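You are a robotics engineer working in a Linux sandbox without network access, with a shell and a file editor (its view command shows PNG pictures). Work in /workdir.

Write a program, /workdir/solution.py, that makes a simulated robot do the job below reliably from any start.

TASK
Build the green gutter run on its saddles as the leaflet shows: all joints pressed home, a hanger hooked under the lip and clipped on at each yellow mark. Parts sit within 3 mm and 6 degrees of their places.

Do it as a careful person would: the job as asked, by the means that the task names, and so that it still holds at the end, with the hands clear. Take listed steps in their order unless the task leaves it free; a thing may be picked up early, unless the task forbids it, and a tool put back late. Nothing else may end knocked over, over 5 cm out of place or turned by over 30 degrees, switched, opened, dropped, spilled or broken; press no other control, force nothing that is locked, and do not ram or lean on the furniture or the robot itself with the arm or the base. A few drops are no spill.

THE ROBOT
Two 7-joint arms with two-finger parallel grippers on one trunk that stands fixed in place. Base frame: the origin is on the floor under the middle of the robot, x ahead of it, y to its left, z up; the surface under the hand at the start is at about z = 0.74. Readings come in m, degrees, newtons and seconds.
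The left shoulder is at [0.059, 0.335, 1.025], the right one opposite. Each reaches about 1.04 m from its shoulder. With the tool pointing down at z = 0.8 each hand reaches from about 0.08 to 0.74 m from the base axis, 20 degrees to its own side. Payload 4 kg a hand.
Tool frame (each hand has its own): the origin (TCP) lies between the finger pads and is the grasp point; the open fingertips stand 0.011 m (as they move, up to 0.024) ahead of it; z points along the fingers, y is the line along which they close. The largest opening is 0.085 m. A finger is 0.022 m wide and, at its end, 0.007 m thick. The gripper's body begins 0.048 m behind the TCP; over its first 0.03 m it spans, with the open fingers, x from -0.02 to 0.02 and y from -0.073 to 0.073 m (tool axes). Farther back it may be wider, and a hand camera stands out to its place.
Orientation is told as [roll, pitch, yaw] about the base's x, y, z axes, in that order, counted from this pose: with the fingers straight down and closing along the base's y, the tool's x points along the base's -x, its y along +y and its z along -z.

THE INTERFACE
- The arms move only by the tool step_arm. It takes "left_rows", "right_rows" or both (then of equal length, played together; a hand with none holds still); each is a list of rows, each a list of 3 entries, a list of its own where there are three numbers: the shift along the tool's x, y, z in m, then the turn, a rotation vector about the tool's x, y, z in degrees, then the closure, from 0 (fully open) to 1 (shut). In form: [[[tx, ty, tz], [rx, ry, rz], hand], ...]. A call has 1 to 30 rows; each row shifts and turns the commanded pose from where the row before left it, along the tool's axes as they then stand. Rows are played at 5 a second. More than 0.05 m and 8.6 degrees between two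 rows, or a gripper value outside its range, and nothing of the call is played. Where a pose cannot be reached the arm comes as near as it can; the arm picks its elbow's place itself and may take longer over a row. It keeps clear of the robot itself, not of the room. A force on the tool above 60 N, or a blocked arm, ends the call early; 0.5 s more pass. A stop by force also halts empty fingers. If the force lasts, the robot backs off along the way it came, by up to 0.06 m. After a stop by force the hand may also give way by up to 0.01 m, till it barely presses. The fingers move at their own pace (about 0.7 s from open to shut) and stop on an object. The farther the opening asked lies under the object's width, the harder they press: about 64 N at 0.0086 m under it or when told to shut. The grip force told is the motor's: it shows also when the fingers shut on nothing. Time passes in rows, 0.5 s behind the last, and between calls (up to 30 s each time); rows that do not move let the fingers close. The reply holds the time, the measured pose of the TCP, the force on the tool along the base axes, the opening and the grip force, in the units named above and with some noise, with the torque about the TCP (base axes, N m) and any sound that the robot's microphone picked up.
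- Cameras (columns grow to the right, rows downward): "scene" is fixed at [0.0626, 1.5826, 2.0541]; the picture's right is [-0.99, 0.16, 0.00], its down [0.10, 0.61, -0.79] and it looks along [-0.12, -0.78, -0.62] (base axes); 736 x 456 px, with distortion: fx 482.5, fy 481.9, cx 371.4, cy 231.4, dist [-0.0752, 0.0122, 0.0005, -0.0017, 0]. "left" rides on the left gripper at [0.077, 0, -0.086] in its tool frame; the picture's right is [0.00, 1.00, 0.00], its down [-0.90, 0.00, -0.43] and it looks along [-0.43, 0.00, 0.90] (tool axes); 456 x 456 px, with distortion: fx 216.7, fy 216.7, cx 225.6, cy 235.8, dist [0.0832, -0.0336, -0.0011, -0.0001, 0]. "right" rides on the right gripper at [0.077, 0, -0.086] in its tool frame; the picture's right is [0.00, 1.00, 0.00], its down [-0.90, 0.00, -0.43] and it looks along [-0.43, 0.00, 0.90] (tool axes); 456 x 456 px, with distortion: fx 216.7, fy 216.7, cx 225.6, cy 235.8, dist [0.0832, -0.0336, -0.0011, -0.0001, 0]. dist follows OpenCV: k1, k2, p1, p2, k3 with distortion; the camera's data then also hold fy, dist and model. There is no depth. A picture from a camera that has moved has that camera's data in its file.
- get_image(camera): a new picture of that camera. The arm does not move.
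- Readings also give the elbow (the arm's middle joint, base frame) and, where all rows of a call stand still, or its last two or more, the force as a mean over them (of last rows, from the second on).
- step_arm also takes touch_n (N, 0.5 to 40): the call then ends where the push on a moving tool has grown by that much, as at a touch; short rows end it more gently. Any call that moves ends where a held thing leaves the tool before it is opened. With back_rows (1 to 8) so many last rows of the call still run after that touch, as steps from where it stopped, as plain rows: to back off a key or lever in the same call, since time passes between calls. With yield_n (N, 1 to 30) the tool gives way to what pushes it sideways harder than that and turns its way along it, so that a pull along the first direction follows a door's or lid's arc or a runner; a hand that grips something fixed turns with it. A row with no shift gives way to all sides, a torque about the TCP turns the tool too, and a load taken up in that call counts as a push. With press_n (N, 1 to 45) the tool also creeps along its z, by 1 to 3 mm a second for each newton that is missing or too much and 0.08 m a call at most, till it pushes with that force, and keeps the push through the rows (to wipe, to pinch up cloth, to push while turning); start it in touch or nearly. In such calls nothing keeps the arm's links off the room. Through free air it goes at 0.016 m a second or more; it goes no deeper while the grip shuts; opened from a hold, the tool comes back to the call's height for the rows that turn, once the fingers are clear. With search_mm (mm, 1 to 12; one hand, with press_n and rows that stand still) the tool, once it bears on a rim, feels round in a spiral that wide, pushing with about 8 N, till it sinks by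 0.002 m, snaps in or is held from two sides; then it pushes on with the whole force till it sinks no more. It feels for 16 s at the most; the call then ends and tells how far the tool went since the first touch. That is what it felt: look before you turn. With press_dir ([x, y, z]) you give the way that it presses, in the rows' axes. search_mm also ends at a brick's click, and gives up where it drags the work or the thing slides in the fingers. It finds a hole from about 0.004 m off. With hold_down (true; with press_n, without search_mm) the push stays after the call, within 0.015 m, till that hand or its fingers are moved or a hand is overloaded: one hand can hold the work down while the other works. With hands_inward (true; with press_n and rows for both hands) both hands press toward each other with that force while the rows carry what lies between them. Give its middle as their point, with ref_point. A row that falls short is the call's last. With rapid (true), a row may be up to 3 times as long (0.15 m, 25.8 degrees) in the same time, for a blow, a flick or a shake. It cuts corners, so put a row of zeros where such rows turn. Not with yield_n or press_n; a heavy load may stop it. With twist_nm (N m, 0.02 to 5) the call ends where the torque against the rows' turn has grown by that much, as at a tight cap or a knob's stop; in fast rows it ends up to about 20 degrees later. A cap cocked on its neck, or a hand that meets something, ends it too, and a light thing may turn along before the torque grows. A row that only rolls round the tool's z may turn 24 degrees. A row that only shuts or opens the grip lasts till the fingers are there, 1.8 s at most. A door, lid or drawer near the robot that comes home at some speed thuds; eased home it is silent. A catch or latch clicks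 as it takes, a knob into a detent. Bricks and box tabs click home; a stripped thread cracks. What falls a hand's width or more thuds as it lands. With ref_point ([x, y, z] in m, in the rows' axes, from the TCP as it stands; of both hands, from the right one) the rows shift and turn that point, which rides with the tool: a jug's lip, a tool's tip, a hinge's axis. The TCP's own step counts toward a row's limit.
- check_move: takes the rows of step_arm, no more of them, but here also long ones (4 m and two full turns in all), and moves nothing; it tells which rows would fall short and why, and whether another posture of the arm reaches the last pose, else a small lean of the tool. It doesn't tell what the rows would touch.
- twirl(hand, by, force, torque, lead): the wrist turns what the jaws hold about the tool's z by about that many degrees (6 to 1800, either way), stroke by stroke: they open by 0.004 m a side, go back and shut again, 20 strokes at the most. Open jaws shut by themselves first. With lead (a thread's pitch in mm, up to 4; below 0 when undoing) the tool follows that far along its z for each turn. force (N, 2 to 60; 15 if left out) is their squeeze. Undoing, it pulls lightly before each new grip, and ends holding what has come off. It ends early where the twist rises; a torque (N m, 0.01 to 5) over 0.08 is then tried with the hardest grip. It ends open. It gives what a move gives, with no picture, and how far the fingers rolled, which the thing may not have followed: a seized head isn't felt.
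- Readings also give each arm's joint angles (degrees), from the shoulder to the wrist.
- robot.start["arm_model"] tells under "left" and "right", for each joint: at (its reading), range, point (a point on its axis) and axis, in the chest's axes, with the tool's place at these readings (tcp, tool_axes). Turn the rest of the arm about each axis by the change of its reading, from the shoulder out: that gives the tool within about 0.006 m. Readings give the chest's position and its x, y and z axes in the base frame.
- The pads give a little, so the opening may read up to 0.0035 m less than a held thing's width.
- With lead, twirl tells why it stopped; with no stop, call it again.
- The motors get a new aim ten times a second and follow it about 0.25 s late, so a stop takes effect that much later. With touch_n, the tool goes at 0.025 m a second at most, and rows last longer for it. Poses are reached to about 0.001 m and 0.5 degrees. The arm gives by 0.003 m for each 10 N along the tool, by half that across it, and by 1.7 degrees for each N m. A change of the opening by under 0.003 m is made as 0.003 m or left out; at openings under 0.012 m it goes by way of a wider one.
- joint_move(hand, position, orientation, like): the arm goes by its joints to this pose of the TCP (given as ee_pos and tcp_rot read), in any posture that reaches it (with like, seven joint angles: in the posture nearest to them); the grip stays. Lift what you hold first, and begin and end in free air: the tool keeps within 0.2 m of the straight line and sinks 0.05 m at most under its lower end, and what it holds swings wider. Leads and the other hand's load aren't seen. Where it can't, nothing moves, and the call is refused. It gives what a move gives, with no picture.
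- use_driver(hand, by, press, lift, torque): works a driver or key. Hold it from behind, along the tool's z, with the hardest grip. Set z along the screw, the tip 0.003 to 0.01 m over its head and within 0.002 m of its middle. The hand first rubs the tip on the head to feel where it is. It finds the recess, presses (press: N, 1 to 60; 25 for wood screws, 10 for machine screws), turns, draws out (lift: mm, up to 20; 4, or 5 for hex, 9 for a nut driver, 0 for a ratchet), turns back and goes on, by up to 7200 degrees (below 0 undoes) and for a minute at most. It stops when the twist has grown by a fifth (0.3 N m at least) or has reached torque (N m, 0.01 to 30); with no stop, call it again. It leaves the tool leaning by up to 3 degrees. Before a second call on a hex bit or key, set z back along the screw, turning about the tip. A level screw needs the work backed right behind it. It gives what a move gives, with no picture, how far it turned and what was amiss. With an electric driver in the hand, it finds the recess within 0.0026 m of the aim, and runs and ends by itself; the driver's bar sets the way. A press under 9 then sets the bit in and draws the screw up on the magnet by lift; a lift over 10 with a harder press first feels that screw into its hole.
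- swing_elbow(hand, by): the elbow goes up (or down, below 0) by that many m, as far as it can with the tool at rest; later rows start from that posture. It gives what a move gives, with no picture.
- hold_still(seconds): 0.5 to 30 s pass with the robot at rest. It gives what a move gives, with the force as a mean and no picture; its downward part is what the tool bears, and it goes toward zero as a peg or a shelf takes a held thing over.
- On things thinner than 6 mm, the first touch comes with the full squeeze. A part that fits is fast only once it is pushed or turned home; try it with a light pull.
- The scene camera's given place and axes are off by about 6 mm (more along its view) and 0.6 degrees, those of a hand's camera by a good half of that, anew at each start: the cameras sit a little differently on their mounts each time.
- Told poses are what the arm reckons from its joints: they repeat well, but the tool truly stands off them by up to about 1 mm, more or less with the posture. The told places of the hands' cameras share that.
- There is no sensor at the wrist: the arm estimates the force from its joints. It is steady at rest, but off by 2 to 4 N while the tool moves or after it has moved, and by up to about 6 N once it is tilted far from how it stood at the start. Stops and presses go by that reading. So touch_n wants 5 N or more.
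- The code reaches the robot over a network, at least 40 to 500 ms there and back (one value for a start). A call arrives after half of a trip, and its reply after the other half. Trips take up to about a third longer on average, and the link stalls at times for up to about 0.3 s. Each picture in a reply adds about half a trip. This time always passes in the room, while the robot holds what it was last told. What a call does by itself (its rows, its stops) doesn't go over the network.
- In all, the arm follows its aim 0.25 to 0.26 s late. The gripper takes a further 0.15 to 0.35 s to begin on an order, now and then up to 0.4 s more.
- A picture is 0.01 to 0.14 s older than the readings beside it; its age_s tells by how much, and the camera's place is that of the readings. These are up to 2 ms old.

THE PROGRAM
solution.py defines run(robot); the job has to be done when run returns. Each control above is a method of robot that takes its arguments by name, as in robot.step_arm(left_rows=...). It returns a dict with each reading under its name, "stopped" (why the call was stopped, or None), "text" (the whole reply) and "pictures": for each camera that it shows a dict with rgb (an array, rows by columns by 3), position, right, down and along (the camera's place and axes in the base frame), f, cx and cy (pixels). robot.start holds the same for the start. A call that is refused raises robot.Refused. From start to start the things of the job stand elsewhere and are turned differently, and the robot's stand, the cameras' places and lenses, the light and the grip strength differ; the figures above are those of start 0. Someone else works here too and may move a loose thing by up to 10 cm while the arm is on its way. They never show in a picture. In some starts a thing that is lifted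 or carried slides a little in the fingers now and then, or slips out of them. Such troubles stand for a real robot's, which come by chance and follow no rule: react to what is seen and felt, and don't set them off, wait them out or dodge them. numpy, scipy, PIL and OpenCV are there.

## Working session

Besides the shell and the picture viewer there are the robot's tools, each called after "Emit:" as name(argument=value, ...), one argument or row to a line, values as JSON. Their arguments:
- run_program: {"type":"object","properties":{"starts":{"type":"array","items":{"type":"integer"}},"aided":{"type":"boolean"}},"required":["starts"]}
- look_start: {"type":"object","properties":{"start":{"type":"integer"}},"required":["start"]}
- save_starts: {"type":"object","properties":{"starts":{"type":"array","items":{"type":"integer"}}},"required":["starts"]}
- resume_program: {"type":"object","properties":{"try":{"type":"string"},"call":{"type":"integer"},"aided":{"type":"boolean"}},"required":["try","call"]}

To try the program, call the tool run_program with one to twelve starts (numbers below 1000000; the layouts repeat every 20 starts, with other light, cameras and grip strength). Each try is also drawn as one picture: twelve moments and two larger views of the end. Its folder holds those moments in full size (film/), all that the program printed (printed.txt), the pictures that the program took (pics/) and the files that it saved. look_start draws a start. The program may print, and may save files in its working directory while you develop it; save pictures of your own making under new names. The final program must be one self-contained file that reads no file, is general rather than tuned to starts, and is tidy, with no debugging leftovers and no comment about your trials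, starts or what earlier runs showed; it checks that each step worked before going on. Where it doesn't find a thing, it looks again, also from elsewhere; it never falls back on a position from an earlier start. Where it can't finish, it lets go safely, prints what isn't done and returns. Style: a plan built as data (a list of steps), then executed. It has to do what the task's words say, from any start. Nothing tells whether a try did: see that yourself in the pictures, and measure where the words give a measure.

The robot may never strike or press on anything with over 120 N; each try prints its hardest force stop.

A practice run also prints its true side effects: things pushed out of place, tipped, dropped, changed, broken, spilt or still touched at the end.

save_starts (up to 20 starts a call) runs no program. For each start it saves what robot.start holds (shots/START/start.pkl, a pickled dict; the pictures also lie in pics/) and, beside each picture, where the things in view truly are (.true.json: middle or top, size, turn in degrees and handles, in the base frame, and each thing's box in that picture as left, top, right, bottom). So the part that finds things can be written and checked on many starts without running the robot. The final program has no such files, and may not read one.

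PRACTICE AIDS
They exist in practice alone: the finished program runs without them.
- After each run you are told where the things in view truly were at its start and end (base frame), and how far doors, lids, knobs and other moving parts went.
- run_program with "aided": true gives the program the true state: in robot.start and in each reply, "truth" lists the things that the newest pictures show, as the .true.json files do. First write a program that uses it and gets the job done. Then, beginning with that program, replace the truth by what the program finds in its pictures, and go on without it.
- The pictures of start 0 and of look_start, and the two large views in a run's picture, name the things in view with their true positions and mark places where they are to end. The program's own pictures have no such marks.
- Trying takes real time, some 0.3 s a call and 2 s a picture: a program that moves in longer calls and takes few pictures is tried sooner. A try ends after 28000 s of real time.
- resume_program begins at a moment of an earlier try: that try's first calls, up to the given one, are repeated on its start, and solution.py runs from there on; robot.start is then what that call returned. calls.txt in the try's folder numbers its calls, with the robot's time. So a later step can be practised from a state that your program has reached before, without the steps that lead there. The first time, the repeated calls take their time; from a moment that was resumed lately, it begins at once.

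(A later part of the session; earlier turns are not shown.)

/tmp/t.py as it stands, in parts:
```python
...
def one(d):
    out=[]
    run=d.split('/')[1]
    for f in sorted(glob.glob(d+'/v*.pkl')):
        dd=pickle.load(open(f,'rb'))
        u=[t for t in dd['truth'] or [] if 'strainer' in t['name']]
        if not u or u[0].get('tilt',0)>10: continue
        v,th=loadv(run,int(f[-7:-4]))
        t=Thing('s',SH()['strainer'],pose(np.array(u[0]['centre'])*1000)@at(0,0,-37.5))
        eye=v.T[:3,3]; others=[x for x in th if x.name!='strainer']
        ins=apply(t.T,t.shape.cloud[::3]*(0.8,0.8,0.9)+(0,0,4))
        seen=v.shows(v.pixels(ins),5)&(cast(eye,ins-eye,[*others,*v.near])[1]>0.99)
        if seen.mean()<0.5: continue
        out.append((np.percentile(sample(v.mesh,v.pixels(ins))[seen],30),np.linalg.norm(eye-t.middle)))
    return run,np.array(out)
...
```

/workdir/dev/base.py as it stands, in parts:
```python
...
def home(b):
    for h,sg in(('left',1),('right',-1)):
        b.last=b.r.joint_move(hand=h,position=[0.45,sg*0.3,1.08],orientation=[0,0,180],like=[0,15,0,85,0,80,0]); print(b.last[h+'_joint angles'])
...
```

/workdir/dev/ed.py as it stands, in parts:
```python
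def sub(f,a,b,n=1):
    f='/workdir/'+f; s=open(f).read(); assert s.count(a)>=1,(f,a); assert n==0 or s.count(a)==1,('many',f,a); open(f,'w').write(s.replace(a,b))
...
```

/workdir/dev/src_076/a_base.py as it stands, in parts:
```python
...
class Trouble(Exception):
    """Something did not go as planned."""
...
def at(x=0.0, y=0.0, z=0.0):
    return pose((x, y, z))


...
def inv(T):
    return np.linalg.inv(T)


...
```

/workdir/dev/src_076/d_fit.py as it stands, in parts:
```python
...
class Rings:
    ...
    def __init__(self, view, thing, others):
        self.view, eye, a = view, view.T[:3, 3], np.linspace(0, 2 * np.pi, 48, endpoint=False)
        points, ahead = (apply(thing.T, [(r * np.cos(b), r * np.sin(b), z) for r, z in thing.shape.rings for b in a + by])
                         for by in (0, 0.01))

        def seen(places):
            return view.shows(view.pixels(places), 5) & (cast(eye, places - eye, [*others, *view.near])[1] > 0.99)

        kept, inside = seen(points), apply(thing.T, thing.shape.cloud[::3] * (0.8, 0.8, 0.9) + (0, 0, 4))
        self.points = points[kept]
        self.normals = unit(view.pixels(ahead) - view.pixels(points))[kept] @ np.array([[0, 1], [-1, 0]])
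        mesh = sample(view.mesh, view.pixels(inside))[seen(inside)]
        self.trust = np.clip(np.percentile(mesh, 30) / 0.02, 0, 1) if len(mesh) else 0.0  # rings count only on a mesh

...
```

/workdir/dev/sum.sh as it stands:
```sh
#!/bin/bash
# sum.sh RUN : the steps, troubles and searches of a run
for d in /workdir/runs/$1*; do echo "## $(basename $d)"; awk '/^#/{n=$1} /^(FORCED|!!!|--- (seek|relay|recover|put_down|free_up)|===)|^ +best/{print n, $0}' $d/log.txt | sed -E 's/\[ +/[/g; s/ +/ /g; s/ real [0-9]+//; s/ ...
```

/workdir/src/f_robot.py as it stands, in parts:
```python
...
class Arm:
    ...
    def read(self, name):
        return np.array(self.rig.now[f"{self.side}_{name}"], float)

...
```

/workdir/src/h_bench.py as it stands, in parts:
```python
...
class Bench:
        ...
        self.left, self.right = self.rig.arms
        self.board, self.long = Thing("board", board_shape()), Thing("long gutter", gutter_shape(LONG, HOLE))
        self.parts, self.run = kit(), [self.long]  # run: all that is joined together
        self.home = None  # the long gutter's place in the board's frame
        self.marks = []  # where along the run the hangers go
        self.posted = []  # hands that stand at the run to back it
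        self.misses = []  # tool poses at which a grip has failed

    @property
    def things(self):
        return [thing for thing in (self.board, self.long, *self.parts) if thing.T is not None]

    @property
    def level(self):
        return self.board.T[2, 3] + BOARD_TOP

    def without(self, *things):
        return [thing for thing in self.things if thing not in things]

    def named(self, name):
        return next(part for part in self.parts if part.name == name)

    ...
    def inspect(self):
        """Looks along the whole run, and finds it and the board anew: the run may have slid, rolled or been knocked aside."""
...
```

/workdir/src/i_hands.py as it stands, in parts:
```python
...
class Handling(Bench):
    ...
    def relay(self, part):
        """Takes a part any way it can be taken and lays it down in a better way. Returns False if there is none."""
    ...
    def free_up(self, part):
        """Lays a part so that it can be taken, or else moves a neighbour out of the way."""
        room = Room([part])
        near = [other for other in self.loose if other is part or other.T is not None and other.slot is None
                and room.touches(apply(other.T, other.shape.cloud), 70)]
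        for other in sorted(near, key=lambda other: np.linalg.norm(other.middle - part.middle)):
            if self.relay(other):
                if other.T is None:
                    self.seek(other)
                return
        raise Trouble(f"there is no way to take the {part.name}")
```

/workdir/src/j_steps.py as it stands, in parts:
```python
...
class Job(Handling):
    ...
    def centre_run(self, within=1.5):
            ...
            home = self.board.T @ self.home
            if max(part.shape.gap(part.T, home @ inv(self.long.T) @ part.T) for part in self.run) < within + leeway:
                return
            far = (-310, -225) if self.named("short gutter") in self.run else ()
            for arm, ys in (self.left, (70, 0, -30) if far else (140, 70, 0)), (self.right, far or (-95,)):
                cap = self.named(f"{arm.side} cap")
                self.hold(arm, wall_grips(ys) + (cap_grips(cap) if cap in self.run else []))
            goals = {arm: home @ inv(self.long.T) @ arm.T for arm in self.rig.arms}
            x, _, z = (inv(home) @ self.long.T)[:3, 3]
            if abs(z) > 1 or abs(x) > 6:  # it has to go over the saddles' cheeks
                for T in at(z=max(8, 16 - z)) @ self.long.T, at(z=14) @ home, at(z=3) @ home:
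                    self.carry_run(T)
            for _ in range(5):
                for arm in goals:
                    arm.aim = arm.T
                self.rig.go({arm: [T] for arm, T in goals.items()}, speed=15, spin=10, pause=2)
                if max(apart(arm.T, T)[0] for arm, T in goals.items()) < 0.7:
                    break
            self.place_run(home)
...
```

```bash
cd /workdir && sed -i "s/glob.glob(d+'\/v\*.pkl')):/glob.glob(d+'\/v???.pkl')):/; s/Pool(6)/Pool(2)/" /tmp/t.py && time python3 /tmp/t.py
```

```text
053_start3 35 [ 61.  83. 127.] close [ 72.  61.  84.  84.  78.  91. 118. 114.]
053_start4 30 [27. 32. 36.] close [40. 45. 43. 41. 37. 41. 60. 35.]
053_start5 28 [34. 39. 48.] close [34. 35. 48. 36. 39. 48. 55. 44.]
053_start6 28 [ 63.  77. 105.] close [ 65.  63.  82.  78.  76.  83. 134. 119.]
055_start12 2 [33. 35. 37.] close []
055_start14 18 [50. 76. 98.] close [ 69.  50.  92.  73.  74.  84. 101. 100.]
055_start15 13 [ 77. 101. 119.] close []
055_start8 31 [31. 44. 52.] close [70. 41. 44. 60. 46. 48. 57. 79.]
057_start12 9 [16. 24. 33.] close [35.]
057_start15 17 [70. 76. 90.] close [ 70.  85. 102.  80.  75.  90.  86.]
057_start16 19 [48. 56. 70.] close [66. 58. 57. 72. 48. 55. 71. 70.]
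057_start8 24 [31. 49. 60.] close [60. 62. 41. 49. 51. 61. 60. 68.]
058_start16 7 [ 54. 103. 105.] close []
059_start12 30 [33. 38. 43.] close [41. 47. 52. 44. 41. 41. 43. 58.]
059_start17 18 [66. 79. 95.] close [ 86.  79.  73.  83.  70.  80. 102.]
059_start18 23 [39. 62. 74.] close [87. 76. 62. 62. 63. 58. 56. 63.]
062_start10 17 [56. 69. 87.] close [64. 87. 66. 72. 70. 68. 91.]
062_start11 18 [39. 61. 67.] close [109.  60.  59.  67.  64.  69.  64.  76.]
062_start13 20 [68. 77. 82.] close [76. 78. 80. 69. 68. 81. 81.]
062_start19 24 [ 97. 104. 131.] close [ 97. 108. 100. 101.  99. 101. 133.]
062_start9 17 [21. 30. 37.] close [38. 45. 37. 40. 37. 40. 27.]
076_start200 11 [ 77.  85. 132.] close [85. 82.]
076_start301 45 [23. 29. 41.] close [56. 50. 53. 48. 38. 39. 44.]
real	0m22.789s
user	0m42.173s
sys	0m1.419s
```

```bash
cd /workdir && cat > /tmp/e.py <<'E'
exec(open('/workdir/dev/ed.py').read())
sub('src/d_fit.py','np.clip(np.percentile(mesh, 30) / 0.02, 0, 1)','np.clip(np.percentile(mesh, 30) / 0.012 - 0.8, 0, 1)')
sub('src/h_bench.py','''    def without(self''','''    @property
    def off_saddles(self):
        x, _, z = (inv(self.board.T @ self.home) @ self.long.T)[:3, 3]
        return abs(z) > 1 or abs(x) > 6

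    def without(self''')
sub('src/j_steps.py','''            x, _, z = (inv(home) @ self.long.T)[:3, 3]
            if abs(z) > 1 or abs(x) > 6:  # it has to go over the saddles' cheeks
                for T in at(z=max(8, 16 - z)) @ self.long.T''','''            if self.off_saddles:  # it has to go over their cheeks
                for T in at(z=max(8, 16 + home[2, 3] - self.long.T[2, 3])) @ self.long.T''')
sub('src/i_hands.py','''            if self.relay(other):
''','''            if self.relay(other):
                self.inspect()
                if self.off_saddles:
                    raise Trouble("the run has been pushed off its saddles")
''')
E
python3 /tmp/e.py && ./build.sh
```

```text
(no output)
```

Emit:
run_program(
  starts=[200,301,303,17],
  aided=true,
)

```text
start 200: the program ran to its end; ended at 677 s after 392 calls; force stops 0; side effects: none; picture: runs/077_start200/film.png
truly, at the start (base frame, m): long green gutter middle [0.52, 0.1, 0.833], turned -90.0 degrees; hidden hanger middle [0.357, 0.09, 0.773], turned -90.0 degrees; hidden hanger middle [0.332, 0.026, 0.773], turned -89.0 degrees; hidden hanger middle [0.357, -0.06, 0.773], turned -90.0 degrees; wire leaf strainer middle [0.341, 0.386, 0.789], turned -112.0 degrees; green slip joiner middle [0.357, -0.156, 0.799], turned 0.0 degrees; short green gutter middle [0.357, -0.33, 0.797], turned 0.0 degrees; green left-hand end cap middle [0.522, 0.368, 0.8], turned -180.0 degrees; green right-hand end cap middle [0.522, -0.365, 0.8], turned 0.0 degrees; drop outlet middle [0.301, 0.18, 0.768], turned 64.0 degrees; gutter kit board middle [0.45, 0.0, 0.768], turned -90.0 degrees
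truly, at the end (base frame, m): long green gutter middle [0.521, 0.099, 0.833], turned -90.0 degrees; hidden hanger middle [0.524, 0.025, 0.871], turned -90.0 degrees; hidden hanger middle [0.524, 0.214, 0.871], turned -90.0 degrees; hidden hanger middle [0.523, -0.164, 0.87], turned -90.0 degrees; wire leaf strainer middle [0.541, 0.12, 0.81], turned -70.0 degrees; green slip joiner middle [0.521, -0.062, 0.831], turned 0.0 degrees; short green gutter middle [0.521, -0.158, 0.833], turned 0.0 degrees; green left-hand end cap middle [0.521, 0.255, 0.831], turned 180.0 degrees; green right-hand end cap middle [0.52, -0.248, 0.831], turned 0.0 degrees; drop outlet middle [0.542, 0.119, 0.777], turned 45.0 degrees; clip middle [0.587, 0.214, 0.872], turned to -3.9 degrees (shut -6.0, open 25.0); clip middle [0.587, -0.164, 0.871], turned to -1.8 degrees (shut -6.0, open 25.0); clip middle [0.587, 0.025, 0.872], turned to -3.9 degrees (shut -6.0, open 25.0); gutter kit board middle [0.45, 0.0, 0.768], turned -90.0 degrees; orange crew t-shirt middle [0.783, -0.302, 0.784], its own corners (two of the hem, then the upper outer ends) [[0.877, -0.294, 0.743], [0.773, -0.321, 0.742], [0.864, -0.173, 0.752], [0.852, -0.362, 0.741]], the middle of its top edge [0.673, -0.27, 0.744], 12% lying open; gutter leaflet middle [0.819, 0.168, 0.873], turned -105.0 degrees
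truly, parts that move: clip turns from -6 (shut) to 25 (open) degrees: -6 at the start, -6 to -6 on the way, -6 at the end; clip turns from -6 (shut) to 25 (open) degrees: -6 at the start, -6 to -6 on the way, -6 at the end; clip turns from -6 (shut) to 25 (open) degrees: -6 at the start, -6 to -1.6 on the way, -1.8 at the end; clip turns from -6 (shut) to 25 (open) degrees: -6 at the start, -6 to -6 on the way, -6 at the end; clip turns from -6 (shut) to 25 (open) degrees: -6 at the start, -6 to -6 on the way, -6 at the end; clip turns from -6 (shut) to 25 (open) degrees: -6 at the start, -6 to -6 on the way, -6 at the end; clip turns from -6 (shut) to 25 (open) degrees: -6 at the start, -6 to -6 on the way, -6 at the end; clip turns from -6 (shut) to 25 (open) degrees: -6 at the start, -6 to -6 on the way, -6 at the end
the gutter run is built

start 301: the program ran to its end; ended at 636 s after 354 calls; force stops 0; side effects: none; picture: runs/077_start301/film.png
truly, at the start (base frame, m): long green gutter middle [0.57, 0.2, 0.833], turned -90.0 degrees; hidden hanger middle [0.373, 0.203, 0.773], turned -107.0 degrees; hidden hanger middle [0.407, 0.115, 0.773], turned -90.0 degrees; hidden hanger middle [0.388, 0.031, 0.773], turned -112.0 degrees; wire leaf strainer middle [0.41, 0.39, 0.789], turned 90.0 degrees; green slip joiner middle [0.407, -0.056, 0.799], turned 0.0 degrees; short green gutter middle [0.407, -0.23, 0.797], turned 0.0 degrees; green left-hand end cap middle [0.572, 0.468, 0.8], turned -180.0 degrees; green right-hand end cap middle [0.572, -0.265, 0.8], turned 0.0 degrees; drop outlet middle [0.416, 0.312, 0.768], turned 71.0 degrees; gutter kit board middle [0.5, 0.1, 0.768], turned -90.0 degrees
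truly, at the end (base frame, m): long green gutter middle [0.57, 0.201, 0.833], turned -90.0 degrees; hidden hanger middle [0.573, 0.315, 0.871], turned -90.0 degrees; hidden hanger middle [0.573, 0.125, 0.871], turned -90.0 degrees; hidden hanger middle [0.573, -0.064, 0.87], turned -90.0 degrees; wire leaf strainer middle [0.593, 0.22, 0.81], turned 81.0 degrees; green slip joiner middle [0.57, 0.039, 0.831], turned 0.0 degrees; short green gutter middle [0.571, -0.057, 0.833], turned 0.0 degrees; green left-hand end cap middle [0.57, 0.356, 0.831], turned -180.0 degrees; green right-hand end cap middle [0.571, -0.147, 0.831], turned 0.0 degrees; drop outlet middle [0.592, 0.221, 0.777], turned 46.0 degrees; clip middle [0.637, 0.315, 0.872], turned to -3.9 degrees (shut -6.0, open 25.0); clip middle [0.637, -0.064, 0.871], turned to -1.6 degrees (shut -6.0, open 25.0); clip middle [0.637, 0.125, 0.872], turned to -3.9 degrees (shut -6.0, open 25.0); gutter kit board middle [0.5, 0.1, 0.768], turned -90.0 degrees; gutter leaflet middle [0.848, 0.221, 0.873], turned -78.0 degrees; orange crew t-shirt middle [0.833, -0.202, 0.784], its own corners (two of the hem, then the upper outer ends) [[0.927, -0.194, 0.743], [0.823, -0.221, 0.742], [0.914, -0.073, 0.752], [0.902, -0.262, 0.741]], the middle of its top edge [0.723, -0.17, 0.744], 12% lying open
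truly, parts that move: clip turns from -6 (shut) to 25 (open) degrees: -6 at the start, -6 to -1.5 on the way, -1.6 at the end; clip turns from -6 (shut) to 25 (open) degrees: -6 at the start, -6 to -6 on the way, -6 at the end; clip turns from -6 (shut) to 25 (open) degrees: -6 at the start, -6 to -6 on the way, -6 at the end; clip turns from -6 (shut) to 25 (open) degrees: -6 at the start, -6 to -6 on the way, -6 at the end; clip turns from -6 (shut) to 25 (open) degrees: -6 at the start, -6 to -6 on the way, -6 at the end; clip turns from -6 (shut) to 25 (open) degrees: -6 at the start, -6 to -6 on the way, -6 at the end; clip turns from -6 (shut) to 25 (open) degrees: -6 at the start, -6 to -6 on the way, -6 at the end; clip turns from -6 (shut) to 25 (open) degrees: -6 at the start, -6 to -6 on the way, -6 at the end
the gutter run is built

start 303: the program ran to its end; ended at 618 s after 351 calls; force stops 0; side effects: none; picture: runs/077_start303/film.png
truly, at the start (base frame, m): long green gutter middle [0.62, 0.05, 0.833], turned -90.0 degrees; hidden hanger middle [0.457, 0.04, 0.773], turned -90.0 degrees; hidden hanger middle [0.457, -0.035, 0.773], turned -90.0 degrees; hidden hanger middle [0.457, -0.11, 0.773], turned -90.0 degrees; wire leaf strainer middle [0.598, 0.399, 0.789], turned 30.0 degrees; green slip joiner middle [0.457, -0.206, 0.799], turned 0.0 degrees; short green gutter middle [0.457, -0.38, 0.797], turned 0.0 degrees; green left-hand end cap middle [0.622, 0.318, 0.8], turned -180.0 degrees; green right-hand end cap middle [0.622, -0.415, 0.8], turned 0.0 degrees; drop outlet middle [0.506, 0.128, 0.768], turned 105.0 degrees; gutter kit board middle [0.55, -0.05, 0.768], turned -90.0 degrees
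truly, at the end (base frame, m): long green gutter middle [0.621, 0.05, 0.833], turned -90.0 degrees; hidden hanger middle [0.625, 0.164, 0.871], turned -90.0 degrees; hidden hanger middle [0.624, -0.024, 0.871], turned -90.0 degrees; hidden hanger middle [0.623, -0.215, 0.87], turned -90.0 degrees; wire leaf strainer middle [0.642, 0.07, 0.81], turned 30.0 degrees; green slip joiner middle [0.621, -0.111, 0.831], turned 0.0 degrees; short green gutter middle [0.621, -0.208, 0.833], turned 0.0 degrees; green left-hand end cap middle [0.622, 0.205, 0.831], turned 180.0 degrees; green right-hand end cap middle [0.62, -0.298, 0.831], turned 0.0 degrees; drop outlet middle [0.643, 0.07, 0.777], turned 100.0 degrees; clip middle [0.687, -0.216, 0.871], turned to -2.0 degrees (shut -6.0, open 25.0); clip middle [0.688, -0.024, 0.872], turned to -3.9 degrees (shut -6.0, open 25.0); gutter kit board middle [0.55, -0.05, 0.768], turned -90.0 degrees; gutter leaflet middle [0.894, 0.165, 0.873], turned -97.0 degrees; orange crew t-shirt middle [0.883, -0.352, 0.784], its own corners (two of the hem, then the upper outer ends) [[0.977, -0.344, 0.743], [0.873, -0.371, 0.742], [0.964, -0.223, 0.752], [0.952, -0.412, 0.741]], the middle of its top edge [0.773, -0.32, 0.744], 12% lying open
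truly, parts that move: clip turns from -6 (shut) to 25 (open) degrees: -6 at the start, -6 to -6 on the way, -6 at the end; clip turns from -6 (shut) to 25 (open) degrees: -6 at the start, -6 to -6 on the way, -6 at the end; clip turns from -6 (shut) to 25 (open) degrees: -6 at the start, -6 to -6 on the way, -6 at the end; clip turns from -6 (shut) to 25 (open) degrees: -6 at the start, -6 to 1.9 on the way, -3.9 at the end; clip turns from -6 (shut) to 25 (open) degrees: -6 at the start, -6 to -6 on the way, -6 at the end; clip turns from -6 (shut) to 25 (open) degrees: -6 at the start, -6 to -6 on the way, -6 at the end; clip turns from -6 (shut) to 25 (open) degrees: -6 at the start, -6 to -6 on the way, -6 at the end; clip turns from -6 (shut) to 25 (open) degrees: -3 at the start, -3 to -3 on the way, -3 at the end
the gutter run is built

start 17: the program ran to its end; ended at 622 s after 346 calls; force stops 0; side effects: none; picture: runs/077_start17/film.png
truly, at the start (base frame, m): long green gutter middle [0.571, 0.1, 0.833], turned -90.0 degrees; hidden hanger middle [0.407, 0.09, 0.773], turned -90.0 degrees; hidden hanger middle [0.407, 0.015, 0.773], turned -90.0 degrees; hidden hanger middle [0.388, -0.048, 0.773], turned -90.0 degrees; wire leaf strainer middle [0.567, 0.426, 0.789], turned 63.0 degrees; green slip joiner middle [0.407, -0.156, 0.799], turned 0.0 degrees; short green gutter middle [0.407, -0.33, 0.797], turned 0.0 degrees; green left-hand end cap middle [0.572, 0.367, 0.8], turned -180.0 degrees; green right-hand end cap middle [0.572, -0.365, 0.8], turned 0.0 degrees; drop outlet middle [0.45, 0.171, 0.768], turned -163.0 degrees; gutter kit board middle [0.5, 0.0, 0.768], turned -90.0 degrees
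truly, at the end (base frame, m): long green gutter middle [0.57, 0.1, 0.833], turned -90.0 degrees; hidden hanger middle [0.573, 0.214, 0.871], turned -90.0 degrees; hidden hanger middle [0.573, 0.025, 0.871], turned -90.0 degrees; hidden hanger middle [0.573, -0.165, 0.87], turned -90.0 degrees; wire leaf strainer middle [0.591, 0.121, 0.81], turned 123.0 degrees; green slip joiner middle [0.57, -0.061, 0.831], turned 0.0 degrees; short green gutter middle [0.57, -0.158, 0.833], turned 0.0 degrees; green left-hand end cap middle [0.57, 0.255, 0.831], turned 180.0 degrees; green right-hand end cap middle [0.57, -0.248, 0.831], turned 0.0 degrees; drop outlet middle [0.592, 0.12, 0.777], turned -159.0 degrees; clip middle [0.637, 0.214, 0.872], turned to -3.9 degrees (shut -6.0, open 25.0); clip middle [0.637, -0.165, 0.871], turned to -1.7 degrees (shut -6.0, open 25.0); clip middle [0.637, 0.025, 0.872], turned to -3.9 degrees (shut -6.0, open 25.0); gutter kit board middle [0.5, 0.0, 0.768], turned -90.0 degrees; gutter leaflet middle [0.826, 0.196, 0.873], turned -83.0 degrees; orange crew t-shirt middle [0.833, -0.303, 0.784], its own corners (two of the hem, then the upper outer ends) [[0.927, -0.295, 0.743], [0.823, -0.322, 0.742], [0.914, -0.174, 0.752], [0.902, -0.362, 0.741]], the middle of its top edge [0.723, -0.271, 0.744], 12% lying open
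truly, parts that move: clip turns from -6 (shut) to 25 (open) degrees: -6 at the start, -6 to 2.2 on the way, -1.7 at the end; clip turns from -6 (shut) to 25 (open) degrees: -6 at the start, -6 to -6 on the way, -6 at the end; clip turns from -6 (shut) to 25 (open) degrees: -6 at the start, -6 to -6 on the way, -6 at the end; clip turns from -6 (shut) to 25 (open) degrees: -6 at the start, -6 to -6 on the way, -6 at the end; clip turns from -6 (shut) to 25 (open) degrees: -6 at the start, -6 to -6 on the way, -6 at the end; clip turns from -6 (shut) to 25 (open) degrees: -6 at the start, -6 to -6 on the way, -6 at the end; clip turns from -6 (shut) to 25 (open) degrees: -1.6 at the start, -1.6 to -1.6 on the way, -1.6 at the end; clip turns from -6 (shut) to 25 (open) degrees: -2.8 at the start, -3.3 to -2.8 on the way, -3.3 at the end
the gutter run is built
```

```bash
cd /workdir && cp -r src dev/src_077 && dev/sum.sh 077 | grep -v "best\|===" ; grep -h "snap" runs/077*/log.txt | sed -E 's/\[ +/[/g; s/ +/ /g' | grep -o "^#[0-9]*\|F\[[^]]*\]" | paste -sd' ' | sed 's/#/\n#/g' | paste -sd' ' | fold -w 220
```

```text
## 077_start17
## 077_start200
#27 --- seek ['joiner']
## 077_start301
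## 077_start303
 #49 F[-1 28 1] F[-2 -15 0]  #93 F[0 32 1] F[0 -33 3]  #224 F[-6 3 25]  #275 F[1 19 -1] F[-2 -21 0]  #305 F[-1 17 1] F[0 -15 -3]  #63 F[-2 29 1] F[0 -16 1]  #106 F[-1 34 1] F[1 -33 -1]  #237 F[-5 3 20]  #286 F[0 19 -2] F
[-2 -22 0]  #317 F[-3 15 2] F[1 -17 -2]  #53 F[0 18 -1] F[-3 -13 1]  #96 F[-2 26 -1] F[-6 -30 4]  #224 F[-5 -1 21]  #277 F[0 23 -1] F[-2 -26 2]  #311 F[0 28 0] F[-6 -27 -1]  #51 F[-6 36 4] F[-1 -20 -1]  #91 F[-3 24 3] F[
-1 -24 -2]  #223 F[-6 0 17]  #278 F[-2 23 1] F[-4 -24 0]  #310 F[-5 17 2] F[1 -14 -4]
```

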